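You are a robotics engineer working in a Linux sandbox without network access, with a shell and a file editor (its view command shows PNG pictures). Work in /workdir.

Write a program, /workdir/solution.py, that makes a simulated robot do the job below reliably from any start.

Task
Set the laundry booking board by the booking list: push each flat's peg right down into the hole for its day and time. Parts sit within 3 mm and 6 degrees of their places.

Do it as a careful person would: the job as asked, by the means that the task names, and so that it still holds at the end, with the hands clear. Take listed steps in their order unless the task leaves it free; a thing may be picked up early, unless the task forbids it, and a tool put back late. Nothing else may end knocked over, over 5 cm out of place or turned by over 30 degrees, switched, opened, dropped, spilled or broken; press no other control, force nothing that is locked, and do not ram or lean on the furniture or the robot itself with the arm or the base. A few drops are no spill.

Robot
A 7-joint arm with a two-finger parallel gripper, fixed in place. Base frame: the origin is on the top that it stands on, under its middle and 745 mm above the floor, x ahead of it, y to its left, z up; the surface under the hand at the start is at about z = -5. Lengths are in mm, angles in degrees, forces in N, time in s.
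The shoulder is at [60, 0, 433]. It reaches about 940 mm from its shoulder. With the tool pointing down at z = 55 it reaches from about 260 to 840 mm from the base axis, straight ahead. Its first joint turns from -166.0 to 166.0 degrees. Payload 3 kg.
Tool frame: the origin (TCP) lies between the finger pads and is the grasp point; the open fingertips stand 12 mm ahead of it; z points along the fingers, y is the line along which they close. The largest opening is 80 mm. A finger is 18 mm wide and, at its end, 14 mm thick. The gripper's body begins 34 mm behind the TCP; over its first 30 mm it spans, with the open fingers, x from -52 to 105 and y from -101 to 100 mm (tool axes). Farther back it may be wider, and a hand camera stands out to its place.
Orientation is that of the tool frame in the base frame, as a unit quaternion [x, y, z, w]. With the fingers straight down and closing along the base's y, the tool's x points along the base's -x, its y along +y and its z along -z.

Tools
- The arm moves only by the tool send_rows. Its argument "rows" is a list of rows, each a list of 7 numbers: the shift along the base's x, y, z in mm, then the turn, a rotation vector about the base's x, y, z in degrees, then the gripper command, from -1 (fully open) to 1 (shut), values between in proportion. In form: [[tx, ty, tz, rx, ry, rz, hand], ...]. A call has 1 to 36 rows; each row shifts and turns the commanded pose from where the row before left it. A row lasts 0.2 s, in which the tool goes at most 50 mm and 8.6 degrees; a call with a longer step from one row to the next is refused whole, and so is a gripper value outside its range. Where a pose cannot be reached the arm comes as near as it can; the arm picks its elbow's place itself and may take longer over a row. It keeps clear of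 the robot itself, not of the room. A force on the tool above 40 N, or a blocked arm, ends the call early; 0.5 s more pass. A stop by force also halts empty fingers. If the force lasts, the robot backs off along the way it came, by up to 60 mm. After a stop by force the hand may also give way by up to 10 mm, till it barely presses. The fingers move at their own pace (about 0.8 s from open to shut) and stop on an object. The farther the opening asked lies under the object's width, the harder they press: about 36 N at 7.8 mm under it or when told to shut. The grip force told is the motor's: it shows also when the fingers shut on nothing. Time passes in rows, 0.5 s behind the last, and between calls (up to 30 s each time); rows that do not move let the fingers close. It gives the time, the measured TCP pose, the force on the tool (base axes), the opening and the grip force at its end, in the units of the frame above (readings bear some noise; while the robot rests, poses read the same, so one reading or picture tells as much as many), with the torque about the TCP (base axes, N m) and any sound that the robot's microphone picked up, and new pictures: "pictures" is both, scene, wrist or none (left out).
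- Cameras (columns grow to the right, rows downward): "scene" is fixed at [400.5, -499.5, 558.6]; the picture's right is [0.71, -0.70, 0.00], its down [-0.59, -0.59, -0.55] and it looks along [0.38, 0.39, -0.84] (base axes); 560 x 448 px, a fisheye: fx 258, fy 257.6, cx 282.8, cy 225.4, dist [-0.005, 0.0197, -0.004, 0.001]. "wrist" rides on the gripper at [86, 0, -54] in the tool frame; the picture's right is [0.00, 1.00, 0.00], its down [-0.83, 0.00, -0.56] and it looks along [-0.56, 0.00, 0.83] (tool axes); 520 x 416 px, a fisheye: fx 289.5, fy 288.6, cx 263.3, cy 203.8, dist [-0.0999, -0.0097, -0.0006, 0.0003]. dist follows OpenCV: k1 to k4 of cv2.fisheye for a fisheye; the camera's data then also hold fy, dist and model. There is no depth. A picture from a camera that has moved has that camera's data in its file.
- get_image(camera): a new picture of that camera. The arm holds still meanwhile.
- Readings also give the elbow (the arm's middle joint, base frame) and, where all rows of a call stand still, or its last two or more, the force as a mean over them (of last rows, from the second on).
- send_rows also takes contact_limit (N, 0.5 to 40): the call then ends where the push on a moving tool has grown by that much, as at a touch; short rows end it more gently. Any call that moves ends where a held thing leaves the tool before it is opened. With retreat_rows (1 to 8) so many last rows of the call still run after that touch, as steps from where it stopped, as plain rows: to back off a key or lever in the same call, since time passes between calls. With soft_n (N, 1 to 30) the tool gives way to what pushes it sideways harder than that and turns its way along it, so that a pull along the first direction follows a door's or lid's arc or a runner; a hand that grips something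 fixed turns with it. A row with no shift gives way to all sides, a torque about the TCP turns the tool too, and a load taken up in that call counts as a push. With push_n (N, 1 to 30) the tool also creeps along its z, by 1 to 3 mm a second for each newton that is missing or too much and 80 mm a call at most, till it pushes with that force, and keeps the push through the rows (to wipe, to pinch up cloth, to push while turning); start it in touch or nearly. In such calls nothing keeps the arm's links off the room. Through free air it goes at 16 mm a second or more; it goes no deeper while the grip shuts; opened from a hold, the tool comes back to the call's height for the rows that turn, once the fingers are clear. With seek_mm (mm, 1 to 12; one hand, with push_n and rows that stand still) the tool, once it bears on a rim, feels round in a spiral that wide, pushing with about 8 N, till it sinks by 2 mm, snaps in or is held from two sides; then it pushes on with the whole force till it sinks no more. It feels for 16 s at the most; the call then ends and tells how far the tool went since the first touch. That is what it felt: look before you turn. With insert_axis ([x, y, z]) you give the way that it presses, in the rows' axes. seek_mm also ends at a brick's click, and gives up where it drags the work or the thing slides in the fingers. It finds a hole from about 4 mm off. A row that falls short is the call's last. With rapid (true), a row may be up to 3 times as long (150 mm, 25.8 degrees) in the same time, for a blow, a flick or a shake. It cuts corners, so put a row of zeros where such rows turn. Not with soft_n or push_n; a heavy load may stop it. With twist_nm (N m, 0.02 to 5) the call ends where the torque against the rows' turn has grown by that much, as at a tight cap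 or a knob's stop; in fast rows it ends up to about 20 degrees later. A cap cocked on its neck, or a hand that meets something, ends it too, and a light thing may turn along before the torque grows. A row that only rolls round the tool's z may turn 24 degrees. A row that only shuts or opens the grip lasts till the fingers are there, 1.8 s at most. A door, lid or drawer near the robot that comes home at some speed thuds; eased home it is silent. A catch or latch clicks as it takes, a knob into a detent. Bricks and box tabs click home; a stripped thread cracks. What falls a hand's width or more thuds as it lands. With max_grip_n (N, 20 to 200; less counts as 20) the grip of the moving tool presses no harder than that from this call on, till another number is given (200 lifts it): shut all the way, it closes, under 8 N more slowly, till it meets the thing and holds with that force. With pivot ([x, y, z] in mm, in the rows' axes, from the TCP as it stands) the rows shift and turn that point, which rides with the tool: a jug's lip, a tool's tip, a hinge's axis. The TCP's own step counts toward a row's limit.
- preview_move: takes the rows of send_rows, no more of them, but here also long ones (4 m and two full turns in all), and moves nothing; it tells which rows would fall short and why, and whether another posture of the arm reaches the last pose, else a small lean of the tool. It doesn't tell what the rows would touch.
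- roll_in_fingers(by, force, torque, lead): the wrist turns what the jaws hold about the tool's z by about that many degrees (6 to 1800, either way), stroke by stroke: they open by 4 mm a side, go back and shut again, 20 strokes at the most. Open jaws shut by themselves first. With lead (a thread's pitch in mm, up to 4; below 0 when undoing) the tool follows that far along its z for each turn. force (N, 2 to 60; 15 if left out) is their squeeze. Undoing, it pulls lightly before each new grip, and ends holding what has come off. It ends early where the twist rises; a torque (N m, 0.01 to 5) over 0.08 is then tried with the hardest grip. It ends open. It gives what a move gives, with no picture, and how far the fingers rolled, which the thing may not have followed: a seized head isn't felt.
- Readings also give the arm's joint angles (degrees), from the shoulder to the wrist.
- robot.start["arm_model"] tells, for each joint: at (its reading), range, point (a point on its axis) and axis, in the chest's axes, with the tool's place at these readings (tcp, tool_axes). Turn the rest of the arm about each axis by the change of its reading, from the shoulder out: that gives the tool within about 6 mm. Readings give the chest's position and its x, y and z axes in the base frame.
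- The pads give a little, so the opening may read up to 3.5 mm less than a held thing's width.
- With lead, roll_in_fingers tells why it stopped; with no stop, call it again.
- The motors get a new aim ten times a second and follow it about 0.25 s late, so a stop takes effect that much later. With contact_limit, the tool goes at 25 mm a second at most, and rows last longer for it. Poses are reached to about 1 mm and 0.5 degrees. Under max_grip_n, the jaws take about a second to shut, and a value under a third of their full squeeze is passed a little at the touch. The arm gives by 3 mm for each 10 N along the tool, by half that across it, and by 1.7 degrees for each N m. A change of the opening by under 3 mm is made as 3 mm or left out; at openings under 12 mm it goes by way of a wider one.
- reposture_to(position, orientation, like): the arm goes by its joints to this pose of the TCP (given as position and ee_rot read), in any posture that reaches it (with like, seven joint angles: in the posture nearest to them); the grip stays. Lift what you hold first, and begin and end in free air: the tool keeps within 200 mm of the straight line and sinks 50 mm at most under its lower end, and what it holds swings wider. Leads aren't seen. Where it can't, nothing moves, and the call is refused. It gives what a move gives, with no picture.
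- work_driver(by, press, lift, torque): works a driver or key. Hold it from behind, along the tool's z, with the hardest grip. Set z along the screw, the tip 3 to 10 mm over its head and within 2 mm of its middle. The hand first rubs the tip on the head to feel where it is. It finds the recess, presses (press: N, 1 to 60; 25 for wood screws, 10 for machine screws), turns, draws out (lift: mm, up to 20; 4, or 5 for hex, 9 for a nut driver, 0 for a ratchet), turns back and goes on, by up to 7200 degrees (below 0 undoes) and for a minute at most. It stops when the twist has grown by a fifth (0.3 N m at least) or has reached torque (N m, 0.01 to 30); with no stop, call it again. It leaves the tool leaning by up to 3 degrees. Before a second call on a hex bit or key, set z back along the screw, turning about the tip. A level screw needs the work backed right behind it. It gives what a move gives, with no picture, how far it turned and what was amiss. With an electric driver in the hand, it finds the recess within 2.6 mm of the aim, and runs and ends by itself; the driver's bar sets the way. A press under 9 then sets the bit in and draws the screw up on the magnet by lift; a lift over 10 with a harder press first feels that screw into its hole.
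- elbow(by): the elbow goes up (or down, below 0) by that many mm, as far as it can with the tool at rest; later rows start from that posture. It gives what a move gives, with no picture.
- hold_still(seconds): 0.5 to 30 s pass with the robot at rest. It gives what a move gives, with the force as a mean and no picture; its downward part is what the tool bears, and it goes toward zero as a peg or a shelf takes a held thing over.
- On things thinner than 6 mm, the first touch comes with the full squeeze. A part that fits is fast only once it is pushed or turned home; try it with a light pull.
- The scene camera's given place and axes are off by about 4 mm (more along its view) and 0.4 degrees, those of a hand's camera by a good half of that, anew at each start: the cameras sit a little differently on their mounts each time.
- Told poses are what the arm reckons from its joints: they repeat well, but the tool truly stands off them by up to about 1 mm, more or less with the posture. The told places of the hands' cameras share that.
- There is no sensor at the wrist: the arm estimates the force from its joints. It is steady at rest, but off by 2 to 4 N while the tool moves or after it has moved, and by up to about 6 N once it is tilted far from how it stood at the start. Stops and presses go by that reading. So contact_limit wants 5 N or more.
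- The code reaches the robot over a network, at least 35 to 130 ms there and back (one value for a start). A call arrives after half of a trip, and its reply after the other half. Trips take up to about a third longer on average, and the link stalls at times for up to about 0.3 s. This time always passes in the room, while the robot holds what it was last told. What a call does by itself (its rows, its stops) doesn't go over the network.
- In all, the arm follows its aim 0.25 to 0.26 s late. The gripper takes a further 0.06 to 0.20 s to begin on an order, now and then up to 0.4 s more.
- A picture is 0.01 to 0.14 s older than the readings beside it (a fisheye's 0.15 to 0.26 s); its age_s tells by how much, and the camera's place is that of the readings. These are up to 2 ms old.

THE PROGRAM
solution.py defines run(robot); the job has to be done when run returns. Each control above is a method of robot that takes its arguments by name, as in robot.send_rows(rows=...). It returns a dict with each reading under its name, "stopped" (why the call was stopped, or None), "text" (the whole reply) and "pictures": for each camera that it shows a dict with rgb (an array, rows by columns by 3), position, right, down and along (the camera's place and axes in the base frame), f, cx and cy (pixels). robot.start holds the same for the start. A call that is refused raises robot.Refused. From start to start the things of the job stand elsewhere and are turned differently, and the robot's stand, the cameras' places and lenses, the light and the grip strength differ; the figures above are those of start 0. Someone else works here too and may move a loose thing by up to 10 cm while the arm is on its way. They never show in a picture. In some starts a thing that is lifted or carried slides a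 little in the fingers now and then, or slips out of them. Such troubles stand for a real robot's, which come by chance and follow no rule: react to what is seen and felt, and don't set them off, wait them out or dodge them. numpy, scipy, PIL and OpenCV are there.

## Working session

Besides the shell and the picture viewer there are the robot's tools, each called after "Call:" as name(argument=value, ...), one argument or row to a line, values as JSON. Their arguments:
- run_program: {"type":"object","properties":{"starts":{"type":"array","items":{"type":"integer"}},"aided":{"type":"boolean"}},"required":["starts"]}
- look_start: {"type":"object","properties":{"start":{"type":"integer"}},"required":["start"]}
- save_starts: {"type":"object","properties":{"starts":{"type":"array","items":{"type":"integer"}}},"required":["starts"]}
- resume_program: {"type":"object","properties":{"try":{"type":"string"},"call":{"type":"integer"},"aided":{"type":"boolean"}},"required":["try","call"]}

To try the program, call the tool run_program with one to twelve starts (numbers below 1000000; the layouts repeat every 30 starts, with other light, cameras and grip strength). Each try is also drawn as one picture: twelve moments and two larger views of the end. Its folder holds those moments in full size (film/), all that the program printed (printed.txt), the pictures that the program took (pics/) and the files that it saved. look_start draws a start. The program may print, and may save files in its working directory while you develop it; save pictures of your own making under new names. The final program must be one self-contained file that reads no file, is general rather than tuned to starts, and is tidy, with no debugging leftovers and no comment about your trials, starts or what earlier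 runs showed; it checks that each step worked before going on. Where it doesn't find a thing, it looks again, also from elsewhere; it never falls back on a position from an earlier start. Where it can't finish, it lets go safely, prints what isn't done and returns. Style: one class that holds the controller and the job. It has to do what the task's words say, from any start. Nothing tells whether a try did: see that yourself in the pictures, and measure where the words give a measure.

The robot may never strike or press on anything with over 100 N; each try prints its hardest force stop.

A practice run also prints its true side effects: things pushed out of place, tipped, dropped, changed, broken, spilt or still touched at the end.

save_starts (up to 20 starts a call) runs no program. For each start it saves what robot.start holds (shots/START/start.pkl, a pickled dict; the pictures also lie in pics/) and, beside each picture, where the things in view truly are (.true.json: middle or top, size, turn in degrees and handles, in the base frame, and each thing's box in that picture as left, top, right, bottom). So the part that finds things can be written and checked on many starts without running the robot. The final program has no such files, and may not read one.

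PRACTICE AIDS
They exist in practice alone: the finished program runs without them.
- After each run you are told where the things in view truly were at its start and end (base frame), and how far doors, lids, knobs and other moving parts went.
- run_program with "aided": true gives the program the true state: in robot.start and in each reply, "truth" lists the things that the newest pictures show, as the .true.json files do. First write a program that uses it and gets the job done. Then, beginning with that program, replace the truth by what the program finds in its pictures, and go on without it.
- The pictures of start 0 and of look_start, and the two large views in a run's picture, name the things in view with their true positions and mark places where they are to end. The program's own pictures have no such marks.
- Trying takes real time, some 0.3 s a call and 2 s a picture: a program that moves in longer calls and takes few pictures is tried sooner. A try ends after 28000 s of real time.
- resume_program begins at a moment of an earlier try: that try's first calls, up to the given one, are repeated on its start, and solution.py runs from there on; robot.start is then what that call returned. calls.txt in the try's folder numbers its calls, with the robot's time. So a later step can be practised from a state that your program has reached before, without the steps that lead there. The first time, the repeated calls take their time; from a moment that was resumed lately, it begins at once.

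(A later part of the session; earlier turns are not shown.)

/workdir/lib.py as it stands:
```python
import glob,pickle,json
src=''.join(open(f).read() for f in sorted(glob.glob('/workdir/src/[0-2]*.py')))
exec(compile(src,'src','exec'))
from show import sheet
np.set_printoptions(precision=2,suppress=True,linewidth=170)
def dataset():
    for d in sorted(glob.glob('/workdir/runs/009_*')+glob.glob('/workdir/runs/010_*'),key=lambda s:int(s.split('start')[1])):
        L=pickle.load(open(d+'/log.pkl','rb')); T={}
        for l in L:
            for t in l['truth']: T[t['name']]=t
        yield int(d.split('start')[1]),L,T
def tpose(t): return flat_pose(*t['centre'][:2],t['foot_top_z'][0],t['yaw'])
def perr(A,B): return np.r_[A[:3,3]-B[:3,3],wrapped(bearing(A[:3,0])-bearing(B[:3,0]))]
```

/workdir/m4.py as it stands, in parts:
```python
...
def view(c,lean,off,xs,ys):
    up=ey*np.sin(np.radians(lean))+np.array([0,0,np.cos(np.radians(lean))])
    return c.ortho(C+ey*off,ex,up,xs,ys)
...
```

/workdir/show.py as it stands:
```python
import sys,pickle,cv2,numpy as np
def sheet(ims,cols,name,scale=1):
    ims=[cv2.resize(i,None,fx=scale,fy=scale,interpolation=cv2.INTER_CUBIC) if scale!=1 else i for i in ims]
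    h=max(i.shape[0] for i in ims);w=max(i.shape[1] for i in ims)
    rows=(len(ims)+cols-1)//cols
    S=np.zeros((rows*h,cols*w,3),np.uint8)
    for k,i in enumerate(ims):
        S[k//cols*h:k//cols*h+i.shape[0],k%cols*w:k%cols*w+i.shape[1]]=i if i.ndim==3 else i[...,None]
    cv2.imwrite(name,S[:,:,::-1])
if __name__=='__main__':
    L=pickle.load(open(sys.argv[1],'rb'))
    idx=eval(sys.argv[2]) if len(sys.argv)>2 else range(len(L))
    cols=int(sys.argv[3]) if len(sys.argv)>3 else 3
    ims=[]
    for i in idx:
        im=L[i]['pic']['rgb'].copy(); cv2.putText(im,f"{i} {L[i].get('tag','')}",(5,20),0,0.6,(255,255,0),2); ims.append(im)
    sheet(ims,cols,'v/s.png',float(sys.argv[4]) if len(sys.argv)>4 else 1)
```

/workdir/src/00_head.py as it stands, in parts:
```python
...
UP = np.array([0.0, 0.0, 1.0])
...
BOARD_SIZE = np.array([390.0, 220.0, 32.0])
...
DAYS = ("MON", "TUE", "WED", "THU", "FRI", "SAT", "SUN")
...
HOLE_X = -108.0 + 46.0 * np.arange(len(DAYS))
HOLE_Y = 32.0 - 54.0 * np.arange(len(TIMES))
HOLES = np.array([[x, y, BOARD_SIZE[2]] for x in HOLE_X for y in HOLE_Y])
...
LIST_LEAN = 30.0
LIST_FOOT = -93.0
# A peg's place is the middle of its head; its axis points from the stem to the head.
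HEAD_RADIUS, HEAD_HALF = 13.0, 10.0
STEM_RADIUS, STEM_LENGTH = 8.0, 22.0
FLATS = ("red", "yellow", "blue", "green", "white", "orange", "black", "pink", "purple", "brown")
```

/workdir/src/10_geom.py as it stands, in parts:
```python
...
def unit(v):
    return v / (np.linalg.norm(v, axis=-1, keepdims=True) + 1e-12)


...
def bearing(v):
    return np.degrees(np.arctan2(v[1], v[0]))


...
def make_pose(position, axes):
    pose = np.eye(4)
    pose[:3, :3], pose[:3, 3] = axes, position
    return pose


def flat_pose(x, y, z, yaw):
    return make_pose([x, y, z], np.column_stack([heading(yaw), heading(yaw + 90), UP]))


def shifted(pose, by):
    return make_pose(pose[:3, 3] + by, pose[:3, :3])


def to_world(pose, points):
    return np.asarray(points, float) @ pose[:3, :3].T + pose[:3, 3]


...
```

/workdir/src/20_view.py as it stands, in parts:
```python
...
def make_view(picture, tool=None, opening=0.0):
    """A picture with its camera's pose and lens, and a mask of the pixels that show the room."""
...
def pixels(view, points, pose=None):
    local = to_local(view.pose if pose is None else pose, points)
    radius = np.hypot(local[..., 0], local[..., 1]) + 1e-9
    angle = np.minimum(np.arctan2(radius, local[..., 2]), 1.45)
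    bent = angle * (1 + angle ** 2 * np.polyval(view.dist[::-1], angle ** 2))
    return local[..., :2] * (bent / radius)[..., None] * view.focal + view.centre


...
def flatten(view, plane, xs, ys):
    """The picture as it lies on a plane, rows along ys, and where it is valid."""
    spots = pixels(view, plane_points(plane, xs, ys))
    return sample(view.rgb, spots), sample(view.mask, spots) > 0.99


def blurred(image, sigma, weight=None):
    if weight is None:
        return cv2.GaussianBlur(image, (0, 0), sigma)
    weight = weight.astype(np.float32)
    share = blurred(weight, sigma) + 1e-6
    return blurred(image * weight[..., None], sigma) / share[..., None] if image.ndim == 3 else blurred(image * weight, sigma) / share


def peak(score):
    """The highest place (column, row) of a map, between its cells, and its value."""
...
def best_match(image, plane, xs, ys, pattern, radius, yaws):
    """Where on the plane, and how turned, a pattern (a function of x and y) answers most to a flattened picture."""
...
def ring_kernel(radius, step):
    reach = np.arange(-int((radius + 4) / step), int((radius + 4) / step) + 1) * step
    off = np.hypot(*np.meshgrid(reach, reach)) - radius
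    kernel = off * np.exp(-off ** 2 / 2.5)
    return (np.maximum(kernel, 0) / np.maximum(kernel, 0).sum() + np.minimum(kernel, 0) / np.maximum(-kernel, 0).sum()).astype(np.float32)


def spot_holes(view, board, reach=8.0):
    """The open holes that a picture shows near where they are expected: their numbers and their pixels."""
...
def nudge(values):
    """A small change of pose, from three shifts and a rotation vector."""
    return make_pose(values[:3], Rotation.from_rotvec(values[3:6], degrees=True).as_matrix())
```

```bash
cd /workdir/src; cat > 22_list.py <<'E'
# ---------------------------------------------------------------------------------------------- the list

def list_face(pose):
    """The printed face of the list: x to the right, y up the sheet from its lower edge."""
    return pose @ make_pose([0, LIST_FOOT, 0], Rotation.from_euler("x", 90 - LIST_LEAN, degrees=True).as_matrix())


def disc_pattern(x, y):
    off = np.hypot(x[..., None] - DISCS[:, 0], y[..., None] + 130 - DISCS[:, 1]).min(-1)
    disc, around = (off > 11) & (off < 19), (off > 21) & (off < 26)
    return np.array([around / around.sum() - disc / disc.sum()])


def spot_discs(view, pose, reach):
    """The flats' discs that a picture shows near where they are expected: their numbers and their pixels."""
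    face, xs, ys = list_face(pose), np.arange(-230, 90, 1.0), np.arange(-20, 280, 1.0)
    image, valid = flatten(view, face, xs, ys)
    score = cv2.filter2D(np.log(image.min(2) + 25), -1, ring_kernel(DISC_RADIUS, 1.0))
    found = []
    for number, (x, y, _) in enumerate(DISCS):
        column, row = int(round(x - xs[0])), int(round(y - ys[0]))
        place, value = peak(score[row - reach:row + reach + 1, column - reach:column + reach + 1])
        if value > 0.25 and valid[row - 24:row + 25, column - 24:column + 25].all():
            found.append((number, pixels(view, to_world(face, [xs[column] + place[0] - reach, ys[row] + place[1] - reach, 0]))))
    return np.array([n for n, _ in found], int), np.reshape([p for _, p in found], (-1, 2))


def spot_list(view, board):
    """The pose of the list, which stands somewhere behind the board, or None."""
    best = (-np.inf, None)
    xs, ys = np.arange(-420, 420, 3.0), np.arange(-60, 340, 3.0)
    for y, yaw in itertools.product(range(180, 350, 20), range(-18, 19, 6)):
        pose = board @ flat_pose(0, y, 0, yaw)
        image, valid = flatten(view, list_face(pose), xs, ys)
        light = np.log(image.min(2) + 25)
        value, match = best_match([(light - blurred(light, 8, valid)) * valid], np.eye(4), xs, ys, disc_pattern, 230, [0])
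        value -= 0.004 * abs(match[1, 3] - 130)
        if value > best[0]:
            best = (value, pose @ flat_pose(match[0, 3], 0, 0, 0))
    pose = best[1]
    for reach in (18, 8, 5):
        numbers, spots = spot_discs(view, pose, reach)
        if len(numbers) < 6:
            return None
        fit = least_squares(lambda v: (pixels(view, to_world(list_face(pose @ flat_pose(v[0], v[1], 0, v[2])), DISCS[numbers]))
                                       - spots).ravel(), np.zeros(3), loss="soft_l1")
        pose = pose @ flat_pose(fit.x[0], fit.x[1], 0, fit.x[2])
    return pose if np.median(np.abs(fit.fun)) < 1.5 else None


def word_shape(view, plane, left, right, middle, half_height):
    """The print inside a box, cut to its own extent and brought to one size; None if it is not in view."""
    image, valid = flatten(view, plane, np.arange(left, right, 0.4), np.arange(middle + half_height, middle - half_height, -0.4))
    if not valid.all():
        return None
    light = blurred(image[..., 1], 1.0)
    ink = np.clip(1 - light / cv2.morphologyEx(light, cv2.MORPH_CLOSE, np.ones((25, 25), np.uint8)), 0, 1)
    ink = np.clip(ink / (np.percentile(ink, 95) + 1e-6), 0, 1)
    rows = np.flatnonzero((ink > 0.6).mean(1) > 0.1)
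    if len(rows) < 10:
        return None
    band = ink[rows[0]:rows[-1] + 1]
    ruled = (np.minimum(ink[:3].mean(0), ink[-3:].mean(0)) > 0.15).astype(np.uint8)
    columns = np.flatnonzero(((band > 0.6).sum(0) > 1) & (cv2.dilate(ruled[None], np.ones((1, 5), np.uint8))[0] == 0))
    if len(columns) < 10:
        return None
    shape = blurred(cv2.resize(band[:, columns[0]:columns[-1] + 1], (72, 24), interpolation=cv2.INTER_AREA), 1.2)
    return unit((shape - shape.mean()).ravel())


def headings(views, board):
    """The shapes of the board's day and time headings, as means over the pictures that show them."""
    plane = shifted(board, BOARD_SIZE[2] * UP)
    boxes = [(x - 22, x + 22, 69, 9) for x in HOLE_X] + [(-191, -134, y, 12) for y in HOLE_Y]
    shapes = [[s for s in (word_shape(view, plane, *box) for view in views) if s is not None] for box in boxes]
    return np.array([unit(np.sum(s, 0)) for s in shapes]) if all(shapes) else None


def list_matches(view, pose, shapes):
    """For each flat, how well its day and its time match each heading; zeros where they are not in view."""
    face, matches = list_face(pose), np.zeros((len(FLATS), len(shapes)))
    for number, (x, y, _) in enumerate(DISCS):
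        for part, (left, right) in ((np.s_[:len(DAYS)], (23, 92)), (np.s_[len(DAYS):], (92, 172))):
            shape = word_shape(view, face, x + left, x + right, y, 16)
            if shape is not None:
                matches[number, part] = shapes[part] @ shape
    return matches


E
python3 - <<'E'
s=open('00_head.py').read()
s=s.replace("LIST_FOOT = -93.0\n","LIST_FOOT = -93.0\nDISCS = np.array([[x, 224.0 - 48 * row, 0] for x in (-175.0, 29.0) for row in range(5)])  # on the list's face, by flat\nDISC_RADIUS = 20.5\n")
open('00_head.py','w').write(s)
E
cat >> 20_view.py <<'E'
E
cd ..; cat >> lib.py <<'E'
def calibrated(L,T):
    B=tpose(T['booking board']); A=[make_view(l['pic'],l['pose'],l['width']) for l in L]
    V=[v for v,l in zip(A,L) if l['tag'] in('board0','board','survey','list')]
    O=[spot_holes(v,B) for v in V]; n=len(V)
    def res(x):
        M=nudge(x[4:10]); P=flat_pose(*x[:4]); r=[]
        for k,(v,(i,uv)) in enumerate(zip(V,O)):
            e=x[10+3*k:13+3*k]
            if len(i): r.append(((pixels(v,to_world(P,HOLES[i]),shifted(v.told@M,e))-uv)/.25).ravel())
            r.append(e/.35)
        return np.concatenate(r)
    x=least_squares(res,np.r_[B[:3,3],bearing(B[:3,0]),np.zeros(6+3*n)],loss='soft_l1').x
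    for v,l in zip(A,L): v.pose=v.told@nudge(x[4:10]); v.tag=l['tag']
    return A,flat_pose(*x[:4]),x[4:10]
def caldata():
    import os
    if not os.path.exists('/workdir/v/cal.pkl'):
        out=[]
        for s,L,T in dataset():
            A,B,m=calibrated(L,T); out.append((s,B,m))
        pickle.dump(out,open('/workdir/v/cal.pkl','wb'))
    for (s,L,T),(_,B,m) in zip(dataset(),pickle.load(open('/workdir/v/cal.pkl','rb'))):
        A=[make_view(l['pic'],l['pose'],l['width']) for l in L]
        for v,l in zip(A,L): v.pose=v.told@nudge(m); v.tag=l['tag']
        yield s,A,B,T
E
cat > t3.py <<'E'
from lib import *; import time
ims=[]; obs=[]
for s,A,B,T in caldata():
    v=[a for a in A if a.tag=='list'][0]; t=time.time(); P=spot_list(v,B); t=time.time()-t; TP=tpose(T['booking list'])
    if P is None: print(s,'none'); continue
    TP=B@np.linalg.inv(tpose(T['booking board']))@TP
    for a in A[:6]:
        n,uv=spot_discs(a,P,8)
        if len(n): obs.append((a,TP,n,uv))
    H=headings([a for a in A if a.tag=='board'],B); M=list_matches(v,P,H)
    d=M[:,:7].argmax(1); h=M[:,7:].argmax(1); sd=np.sort(M[:,:7],1); st=np.sort(M[:,7:],1)
    print(s,perr(np.linalg.inv(TP)@P,np.eye(4)),round(t,1),d,h,'best',sd[:,-1].min().round(2),st[:,-1].min().round(2),'margin',(sd[:,-1]-sd[:,-2]).min().round(2),(st[:,-1]-st[:,-2]).min().round(2))
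    ims.append(np.uint8(np.clip(np.hstack(list(H.reshape(-1,24,72)))*2500+100,0,255)))
    ims.append(np.uint8(np.clip(np.hstack([word_shape(v,list_face(P),x+23,x+92,y,16).reshape(24,72) for x,y,_ in DISCS])*2500+100,0,255)))
sheet(ims,2,'v/s.png')
def res(x):
    r=[]
    for a,TP,n,uv in obs:
        D=np.array([[xx,x[2]-x[3]*row,0] for xx in x[:2] for row in range(5)])
        F=TP@make_pose([0,x[4],0],Rotation.from_euler('x',90-x[5],degrees=True).as_matrix())
        r.append((pixels(a,to_world(F,D[n]))-uv).ravel())
    return np.concatenate(r)
S=least_squares(res,[-175,29,224,48,-93,30],loss='soft_l1'); print(S.x,np.median(np.abs(S.fun)))
E
python3 t3.py
```

```text
1 [-0.23  2.14  0.   -0.01] 1.0 [3 0 5 1 6 2 4 6 0 3] [2 0 1 2 0 1 0 2 1 0] best 0.9 0.96 margin 0.45 0.22
3 [0.75 1.48 0.   0.36] 1.4 [3 0 5 1 6 2 4 6 0 3] [2 0 1 2 0 1 0 2 1 0] best 0.79 0.96 margin 0.47 0.22
4 [-0.25  2.46  0.    0.19] 1.4 [3 0 5 1 6 2 4 6 0 3] [2 0 1 2 0 1 0 2 1 0] best 0.91 0.94 margin 0.38 0.22
9 [ 1.75  1.09  0.   -0.5 ] 1.4 [3 0 5 1 6 2 4 6 0 3] [2 0 1 2 0 1 0 2 1 0] best 0.85 0.94 margin 0.38 0.24
10 [-2.77  3.59  0.   -0.39] 1.2 [3 0 5 1 6 2 4 6 0 3] [2 0 1 2 0 1 0 2 1 0] best 0.72 0.92 margin 0.36 0.19
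16 [-1.76  0.6   0.    0.04] 1.4 [3 0 5 1 6 2 4 6 0 3] [2 0 1 2 0 1 0 2 1 0] best 0.78 0.92 margin 0.37 0.23
18 none
20 [ 1.79  1.15  0.   -0.03] 1.4 [3 0 5 1 6 2 4 6 0 3] [2 0 1 2 0 1 0 2 1 0] best 0.76 0.91 margin 0.36 0.15
21 [-1.55  0.74  0.    0.42] 1.0 [3 0 5 1 6 2 4 6 0 3] [2 0 1 2 0 1 0 2 1 0] best 0.77 0.94 margin 0.4 0.21
22 [-0.35  0.8   0.    0.31] 1.0 [3 0 5 1 6 2 4 6 0 3] [2 0 1 2 0 1 0 2 1 0] best 0.82 0.94 margin 0.33 0.21
25 [-0.28  1.15  0.    0.08] 0.9 [3 0 5 1 6 2 4 6 0 3] [2 0 1 2 0 1 0 2 1 0] best 0.94 0.95 margin 0.46 0.22
26 [1.08 1.11 0.   0.05] 1.3 [3 0 5 1 6 2 4 6 0 3] [2 0 1 2 0 1 0 2 1 0] best 0.71 0.93 margin 0.24 0.22
27 [ 0.22  0.5   0.   -0.4 ] 1.5 [3 0 5 1 6 2 4 6 0 3] [2 0 1 2 0 1 0 2 1 0] best 0.61 0.93 margin 0.41 0.21
29 [1.93 1.11 0.   0.05] 1.5 [3 0 5 1 6 2 4 6 0 3] [2 0 1 2 0 1 0 2 1 0] best 0.91 0.94 margin 0.41 0.24
[-172.27   28.87  231.13   48.02  -99.86   29.89] 0.42768917741277335
```

View /workdir/v/s.png

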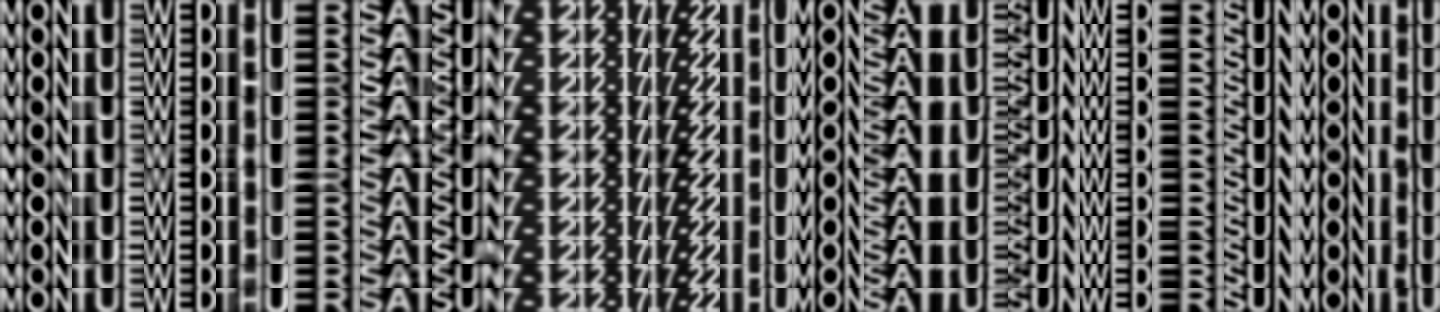

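```bash
cd /workdir && ls -la . src runs | head -80 && cat src/00_head.py src/10_geom.py
```

```text
.:
total 136
drwxr-xr-x  8 agent agent  4096 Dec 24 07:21 .
drwxr-xr-x 22 root  root   4096 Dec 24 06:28 ..
-rw-r--r--  1 agent agent  1874 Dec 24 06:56 base.py
-rw-r--r--  1 agent agent  1192 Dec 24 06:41 cam.py
-rw-r--r--  1 agent agent  2619 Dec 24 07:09 dev_collect.py
-rw-r--r--  1 agent agent   923 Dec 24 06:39 e1.py
-rw-r--r--  1 agent agent  1271 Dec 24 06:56 e2.py
-rw-r--r--  1 agent agent  1812 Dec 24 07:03 e3.py
-rw-r--r--  1 agent agent  2096 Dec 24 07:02 kin.py
-rw-r--r--  1 agent agent  1915 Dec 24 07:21 lib.py
-rw-r--r--  1 agent agent   822 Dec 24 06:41 m1.py
-rw-r--r--  1 agent agent  1298 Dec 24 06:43 m2.py
-rw-r--r--  1 agent agent   622 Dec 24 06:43 m3.py
-rw-r--r--  1 agent agent  1960 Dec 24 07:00 m4.py
-rw-r--r--  1 agent agent   712 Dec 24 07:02 m5.py
drwxr-xr-x  2 agent agent  4096 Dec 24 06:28 pics
drwxr-xr-x 22 agent agent  4096 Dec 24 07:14 runs
-rw-r--r--  1 agent agent   403 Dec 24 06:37 sheet.py
drwxr-xr-x 32 agent agent  4096 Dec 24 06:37 shots
-rw-r--r--  1 agent agent   899 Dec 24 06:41 show.py
-rw-r--r--  1 agent agent 25091 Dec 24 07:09 solution.py
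drwxr-xr-x  2 agent agent  4096 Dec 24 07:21 src
drwxr-xr-x  3 agent agent  4096 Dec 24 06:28 start0
-rw-r--r--  1 agent agent   468 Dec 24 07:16 t1.py
-rw-r--r--  1 agent agent  1058 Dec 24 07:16 t2.py
-rw-r--r--  1 agent agent  1398 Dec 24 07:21 t3.py
-rw-r--r--  1 agent agent   281 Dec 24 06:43 tr.py
drwxr-xr-x  2 agent agent  4096 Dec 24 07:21 v

runs:
total 88
drwxr-xr-x 22 agent agent 4096 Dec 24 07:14 .
drwxr-xr-x  8 agent agent 4096 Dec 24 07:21 ..
drwxr-xr-x  3 agent agent 4096 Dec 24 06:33 002_start1
drwxr-xr-x  4 agent agent 4096 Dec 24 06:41 004_start0
drwxr-xr-x  4 agent agent 4096 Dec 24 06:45 005_start28
drwxr-xr-x  4 agent agent 4096 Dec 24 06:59 006_start28
drwxr-xr-x  4 agent agent 4096 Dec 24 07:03 007_start28
drwxr-xr-x  4 agent agent 4096 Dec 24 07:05 008_start28
drwxr-xr-x  4 agent agent 4096 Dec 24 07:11 009_start1
drwxr-xr-x  4 agent agent 4096 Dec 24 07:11 009_start4
drwxr-xr-x  4 agent agent 4096 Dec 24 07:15 010_start10
drwxr-xr-x  4 agent agent 4096 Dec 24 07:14 010_start16
drwxr-xr-x  4 agent agent 4096 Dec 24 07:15 010_start18
drwxr-xr-x  4 agent agent 4096 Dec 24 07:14 010_start20
drwxr-xr-x  4 agent agent 4096 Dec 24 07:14 010_start21
drwxr-xr-x  4 agent agent 4096 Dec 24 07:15 010_start22
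drwxr-xr-x  4 agent agent 4096 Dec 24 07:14 010_start25
drwxr-xr-x  4 agent agent 4096 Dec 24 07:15 010_start26
drwxr-xr-x  4 agent agent 4096 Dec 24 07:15 010_start27
drwxr-xr-x  4 agent agent 4096 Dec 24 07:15 010_start29
drwxr-xr-x  4 agent agent 4096 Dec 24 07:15 010_start3
drwxr-xr-x  4 agent agent 4096 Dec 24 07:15 010_start9

src:
total 48
drwxr-xr-x 2 agent agent  4096 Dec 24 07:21 .
drwxr-xr-x 8 agent agent  4096 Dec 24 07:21 ..
-rw-r--r-- 1 agent agent  2830 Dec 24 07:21 00_head.py
-rw-r--r-- 1 agent agent  7778 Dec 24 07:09 10_geom.py
-rw-r--r-- 1 agent agent  7723 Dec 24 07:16 20_view.py
-rw-r--r-- 1 agent agent  4805 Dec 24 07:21 22_list.py
-rw-r--r-- 1 agent agent 12011 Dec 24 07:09 40_motion.py
"""Sets the laundry booking board by the booking list.

The hand camera finds the board, the list, the peg blocks and the pegs, and the list is read by
matching its words with the board's headings. A peg that lies or stands on its head is turned
upright over free table, a quarter turn at a time; an upright one is pushed into its hole.
Lengths are in mm, angles in degrees, forces in N. A pose is a 4 x 4 matrix in the base frame.
"""
import itertools
from types import SimpleNamespace

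import cv2
import numpy as np
from scipy.optimize import least_squares, linear_sum_assignment
from scipy.spatial.transform import Rotation

UP = np.array([0.0, 0.0, 1.0])

# The arm: modified Denavit-Hartenberg rows (a, d, alpha), the last one leading to the tool.
LINKS = [(0, 333, 0), (0, 0, -90), (0, 316, 90), (82.5, 0, 90), (-82.5, 384, -90), (0, 0, 90), (88, 0, 90), (0, 207, 0)]
ARM_FOOT = np.array([60.0, 0.0, 100.0])
SHOULDER = np.array([60.0, 0.0, 433.0])
JOINT_SIGN = np.array([1, 1, 1, -1, 1, -1, 1.0])
JOINT_ZERO = np.array([0, 0, 0, 0, 0, 180, 45.0])
JOINT_RANGE = np.array([[-164, 164], [-99, 99], [-164, 164], [6, 174], [-164, 164], [-33, 179], [-209, 119.0]])
# Balls that wrap the links: link, centre in the link's frame, radius. The wrist's come last.
ARM_BALLS = np.array([
    (2, 0, 0, -100, 62), (2, 80, 60, 0, 58), (2, 80, 10, 0, 58), (3, 0, 0, 60, 58), (3, -80, 95, 0, 62),
    (4, 0, 0, -220, 60), (4, 0, 50, -180, 50), (4, 0, 80, -140, 36), (4, 0, 85, -100, 36), (4, 0, 90, -55, 38),
    (4, 0, 75, 0, 58), (5, 0, 0, 0, 58), (5, 85, 30, 0, 58), (5, 85, -10, 0, 56), (6, 0, 0, 75, 50),
    (6, 42, 42, 85, 36)], float)
WRIST_BALLS = 6
CAMERA_AT = np.array([86.0, 0.0, -54.0])
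CAMERA_RAY = np.array([-0.42, 0.0, 0.9075])  # the middle of the part of the picture that the hand leaves free
CAMERA_DOWN_TILT = 25.0                      # the tool's tilt at which that ray points straight down

# The things. Board and block frames lie on the table under their middles; y runs up the board's print.
BOARD_SIZE = np.array([390.0, 220.0, 32.0])
BLOCK_SIZE = np.array([120.0, 186.0, 30.0])
DAYS = ("MON", "TUE", "WED", "THU", "FRI", "SAT", "SUN")
TIMES = ("7-12", "12-17", "17-22")
HOLE_X = -108.0 + 46.0 * np.arange(len(DAYS))
HOLE_Y = 32.0 - 54.0 * np.arange(len(TIMES))
HOLES = np.array([[x, y, BOARD_SIZE[2]] for x in HOLE_X for y in HOLE_Y])
LIST_SIZE = np.array([420.0, 193.0, 265.0])
LIST_LEAN = 30.0
LIST_FOOT = -93.0
DISCS = np.array([[x, 224.0 - 48 * row, 0] for x in (-175.0, 29.0) for row in range(5)])  # on the list's face, by flat
DISC_RADIUS = 20.5
# A peg's place is the middle of its head; its axis points from the stem to the head.
HEAD_RADIUS, HEAD_HALF = 13.0, 10.0
STEM_RADIUS, STEM_LENGTH = 8.0, 22.0
FLATS = ("red", "yellow", "blue", "green", "white", "orange", "black", "pink", "purple", "brown")


# ---------------------------------------------------------------------------------------------- geometry

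def unit(v):
    return v / (np.linalg.norm(v, axis=-1, keepdims=True) + 1e-12)


def heading(angle):
    return np.array([np.cos(np.radians(angle)), np.sin(np.radians(angle)), 0.0])


def bearing(v):
    return np.degrees(np.arctan2(v[1], v[0]))


def angle_between(a, b):
    return np.degrees(np.arccos(np.clip(np.dot(unit(a), unit(b)), -1, 1)))


def wrapped(angle):
    return (angle + 180.0) % 360.0 - 180.0


def make_pose(position, axes):
    pose = np.eye(4)
    pose[:3, :3], pose[:3, 3] = axes, position
    return pose


def flat_pose(x, y, z, yaw):
    return make_pose([x, y, z], np.column_stack([heading(yaw), heading(yaw + 90), UP]))


def shifted(pose, by):
    return make_pose(pose[:3, 3] + by, pose[:3, :3])


def to_world(pose, points):
    return np.asarray(points, float) @ pose[:3, :3].T + pose[:3, 3]


def to_local(pose, points):
    return (np.asarray(points, float) - pose[:3, 3]) @ pose[:3, :3]


def tool_axes(yaw, tilt):
    """The tool with its camera side toward yaw, its fingers swung that way (camera up) by tilt."""
    ahead, t = heading(yaw), np.radians(tilt)
    x, z = np.cos(t) * ahead + np.sin(t) * UP, np.sin(t) * ahead - np.cos(t) * UP
    return np.column_stack([x, np.cross(z, x), z])


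def link_poses(joints):
    """The poses of the seven links and of the tool for each posture: (postures, 8, 4, 4)."""
    joints = np.atleast_2d(joints)
    angles = np.radians(np.column_stack([joints * JOINT_SIGN + JOINT_ZERO, np.full(len(joints), 135.0)]))
    pose, poses = make_pose(ARM_FOOT, np.eye(3)), []
    for (a, d, alpha), angle in zip(LINKS, angles.T):
        ca, sa = np.cos(np.radians(alpha)), np.sin(np.radians(alpha))
        c, s, one = np.cos(angle), np.sin(angle), np.ones_like(angle)
        step = np.array([[c, -s, 0 * one, a * one], [s * ca, c * ca, -sa * one, -sa * d * one],
                         [s * sa, c * sa, ca * one, ca * d * one], [0 * one, 0 * one, 0 * one, one]])
        pose = pose @ step.transpose(2, 0, 1)
        poses.append(pose)
    return np.stack(poses, 1)


def tool_pose(joints):
    return link_poses(joints)[0, -1]


def postures_for(pose, step=3.0, margin=3.0):
    """All postures that reach a pose, in closed form, with the last joint taken in steps."""
    last = np.arange(JOINT_RANGE[6, 0] + margin, JOINT_RANGE[6, 1] - margin, step)
    wrist_side, shoulder_side = np.repeat([1, -1, 1, -1], len(last)), np.repeat([1, 1, -1, -1], len(last))
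    last = np.radians(np.tile(last, 4))
    x6 = np.sin(last)[:, None] * pose[:3, 1] - np.cos(last)[:, None] * pose[:3, 0]
    y6 = -pose[:3, 2]
    reach = pose[:3, 3] + 207 * y6 - 88 * x6 - SHOULDER
    upper, fore = np.hypot(316, 82.5), np.hypot(384, 82.5)

    def dot(a, b):
        return (a * b).sum(-1)

    with np.errstate(invalid="ignore"):
        q4 = -np.arctan2(82.5 * 700, 384 * 316 - 82.5 ** 2) \
            - np.arccos((dot(reach, reach) - upper ** 2 - fore ** 2) / (2 * upper * fore))
        c4, s4 = np.cos(q4)[:, None], np.sin(q4)[:, None]
        across, along = 316 * s4 + 82.5 * c4 - 82.5, 316 * c4 - 82.5 * s4 + 384
        u, w = dot(reach, x6), dot(reach, y6)
        q6 = np.arctan2(u, w) + wrist_side * np.arccos(along[:, 0] / np.hypot(u, w))
        c6, s6 = np.cos(q6)[:, None], np.sin(q6)[:, None]
        y4, x5 = s6 * x6 + c6 * y6, c6 * x6 - s6 * y6
        x4 = (reach - along * y4) / across
        q5 = np.arctan2(-dot(x5, np.cross(x4, y4)), dot(x5, x4))
        z3, x3 = s4 * x4 + c4 * y4, c4 * x4 - s4 * y4
        q2 = shoulder_side * np.arccos(z3[:, 2])
        q1 = np.arctan2(shoulder_side * z3[:, 1], shoulder_side * z3[:, 0])
        c1, s1 = np.cos(q1), np.sin(q1)
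        q3 = np.arctan2(c1 * x3[:, 1] - s1 * x3[:, 0], (c1 * x3[:, 0] + s1 * x3[:, 1]) * np.cos(q2) - np.sin(q2) * x3[:, 2])
        joints = np.degrees(np.column_stack([q1, q2, q3, -q4, q5, np.pi - q6, last]))
        joints[:, 5] = (joints[:, 5] + 90) % 360 - 90
        return joints[((joints > JOINT_RANGE[:, 0] + margin) & (joints < JOINT_RANGE[:, 1] - margin)).all(1)]


def nearest_posture(pose, joints):
    options = postures_for(pose, step=1.0, margin=1.0)
    return options[((options - joints) ** 2).sum(1).argmin()] if len(options) else None


def box_shell(low, high, spacing):
    axes = [np.linspace(a, b, int(np.ceil((b - a) / spacing)) + 1) for a, b in zip(low, high)]
    points = np.stack(np.meshgrid(*axes), -1).reshape(-1, 3)
    return points[(np.isclose(points, low) | np.isclose(points, high)).any(1)]


def finger_points(opening):
    """Points on the finger at the tool's +y side."""
    profile = [(12, 9, 14), (6, 9, 15), (0, 9, 16), (-6, 9.5, 18), (-13, 10, 22), (-21, 10.5, 27), (-33, 10.5, 27)]
    return np.array([[x * half, opening / 2 + y * thick, z] for z, half, thick in profile
                     for x in (-1, 0, 1) for y in (0, 0.5, 1) if (x, y) != (0, 0.5) or z == 12])


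def camera_points():
    along, down = np.array([-0.56, 0, 0.83]), np.array([-0.83, 0, -0.56])
    return CAMERA_AT + box_shell([-24, -15, -42], [24, 20, -5], 13) @ np.array([[0, 1, 0], down, along])


HAND_BODY = np.vstack([box_shell([-32, -101, -100], [32, 101, -34], 17), box_shell([-53, -101, -75], [-52, 101, -46], 17),
                       box_shell([45, -9, -80], [75, 9, -62], 18), camera_points()])


def hand_points(opening):
    finger = finger_points(opening)
    return np.vstack([finger, finger * [1, -1, 1], HAND_BODY])


def cross_axes(axis):
    a = unit(np.cross(axis, np.eye(3)[np.abs(axis).argmin()]))
    return a, np.cross(axis, a)


def circle(centre, axis, radius, count):
    a, b = cross_axes(axis)
    angles = np.arange(count)[:, None] * (2 * np.pi / count)
    return centre + radius * (np.cos(angles) * a + np.sin(angles) * b)


def peg_points(peg, count=12):
    rims = [(HEAD_HALF, HEAD_RADIUS), (-HEAD_HALF, HEAD_RADIUS), (-HEAD_HALF - STEM_LENGTH, STEM_RADIUS - 1.5)]
    return np.vstack([circle(peg.place + height * peg.axis, peg.axis, radius, count) for height, radius in rims])


def make_peg(place, axis):
    return SimpleNamespace(place=np.array(place, float), axis=unit(np.array(axis, float)))


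def carried(pose, peg):
    return make_peg(to_world(pose, peg.place), pose[:3, :3] @ peg.axis)


def outside(*excess):
    """The signed distance to a convex shape, from how far a point lies beyond each pair of its faces."""
    excess = np.array(excess)
    return np.sqrt((np.maximum(excess, 0) ** 2).sum(0)) + np.minimum(excess.max(0), 0)


def box_distance(points, pose, size):
    x, y, z = to_local(pose, points).T
    return outside(np.abs(x) - size[0] / 2, np.abs(y) - size[1] / 2, z - size[2])


def list_distance(points, pose):
    x, y, z = to_local(pose, points).T
    lean = np.radians(LIST_LEAN)
    front = (LIST_FOOT - y) * np.cos(lean) + z * np.sin(lean)
    return outside(np.abs(x) - LIST_SIZE[0] / 2, np.maximum.reduce([front, y - LIST_SIZE[1] / 2, z - LIST_SIZE[2]]))


def peg_distance(points, peg):
    offset = points - peg.place
    height = offset @ peg.axis
    radius = np.linalg.norm(offset - height[:, None] * peg.axis, axis=1)
    return np.minimum(outside(radius - HEAD_RADIUS, np.abs(height) - HEAD_HALF),
                      outside(radius - STEM_RADIUS, np.abs(height + HEAD_HALF + STEM_LENGTH / 2) - STEM_LENGTH / 2))


def stand_distance(points):
    """The distance to the robot's own plate, foot, first link and pole."""
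    x, y, z = points.T
    return np.minimum.reduce([
        outside(np.abs(x + 26) - 175, np.abs(y - 45) - 178, np.abs(z - 88) - 13),
        outside(np.abs(x - 18) - 118, np.abs(y) - 98, z - 170),
        outside(np.hypot(x - SHOULDER[0], y) - 72, z - 500),
        np.hypot(x + 155, y - 180) - 40])
```

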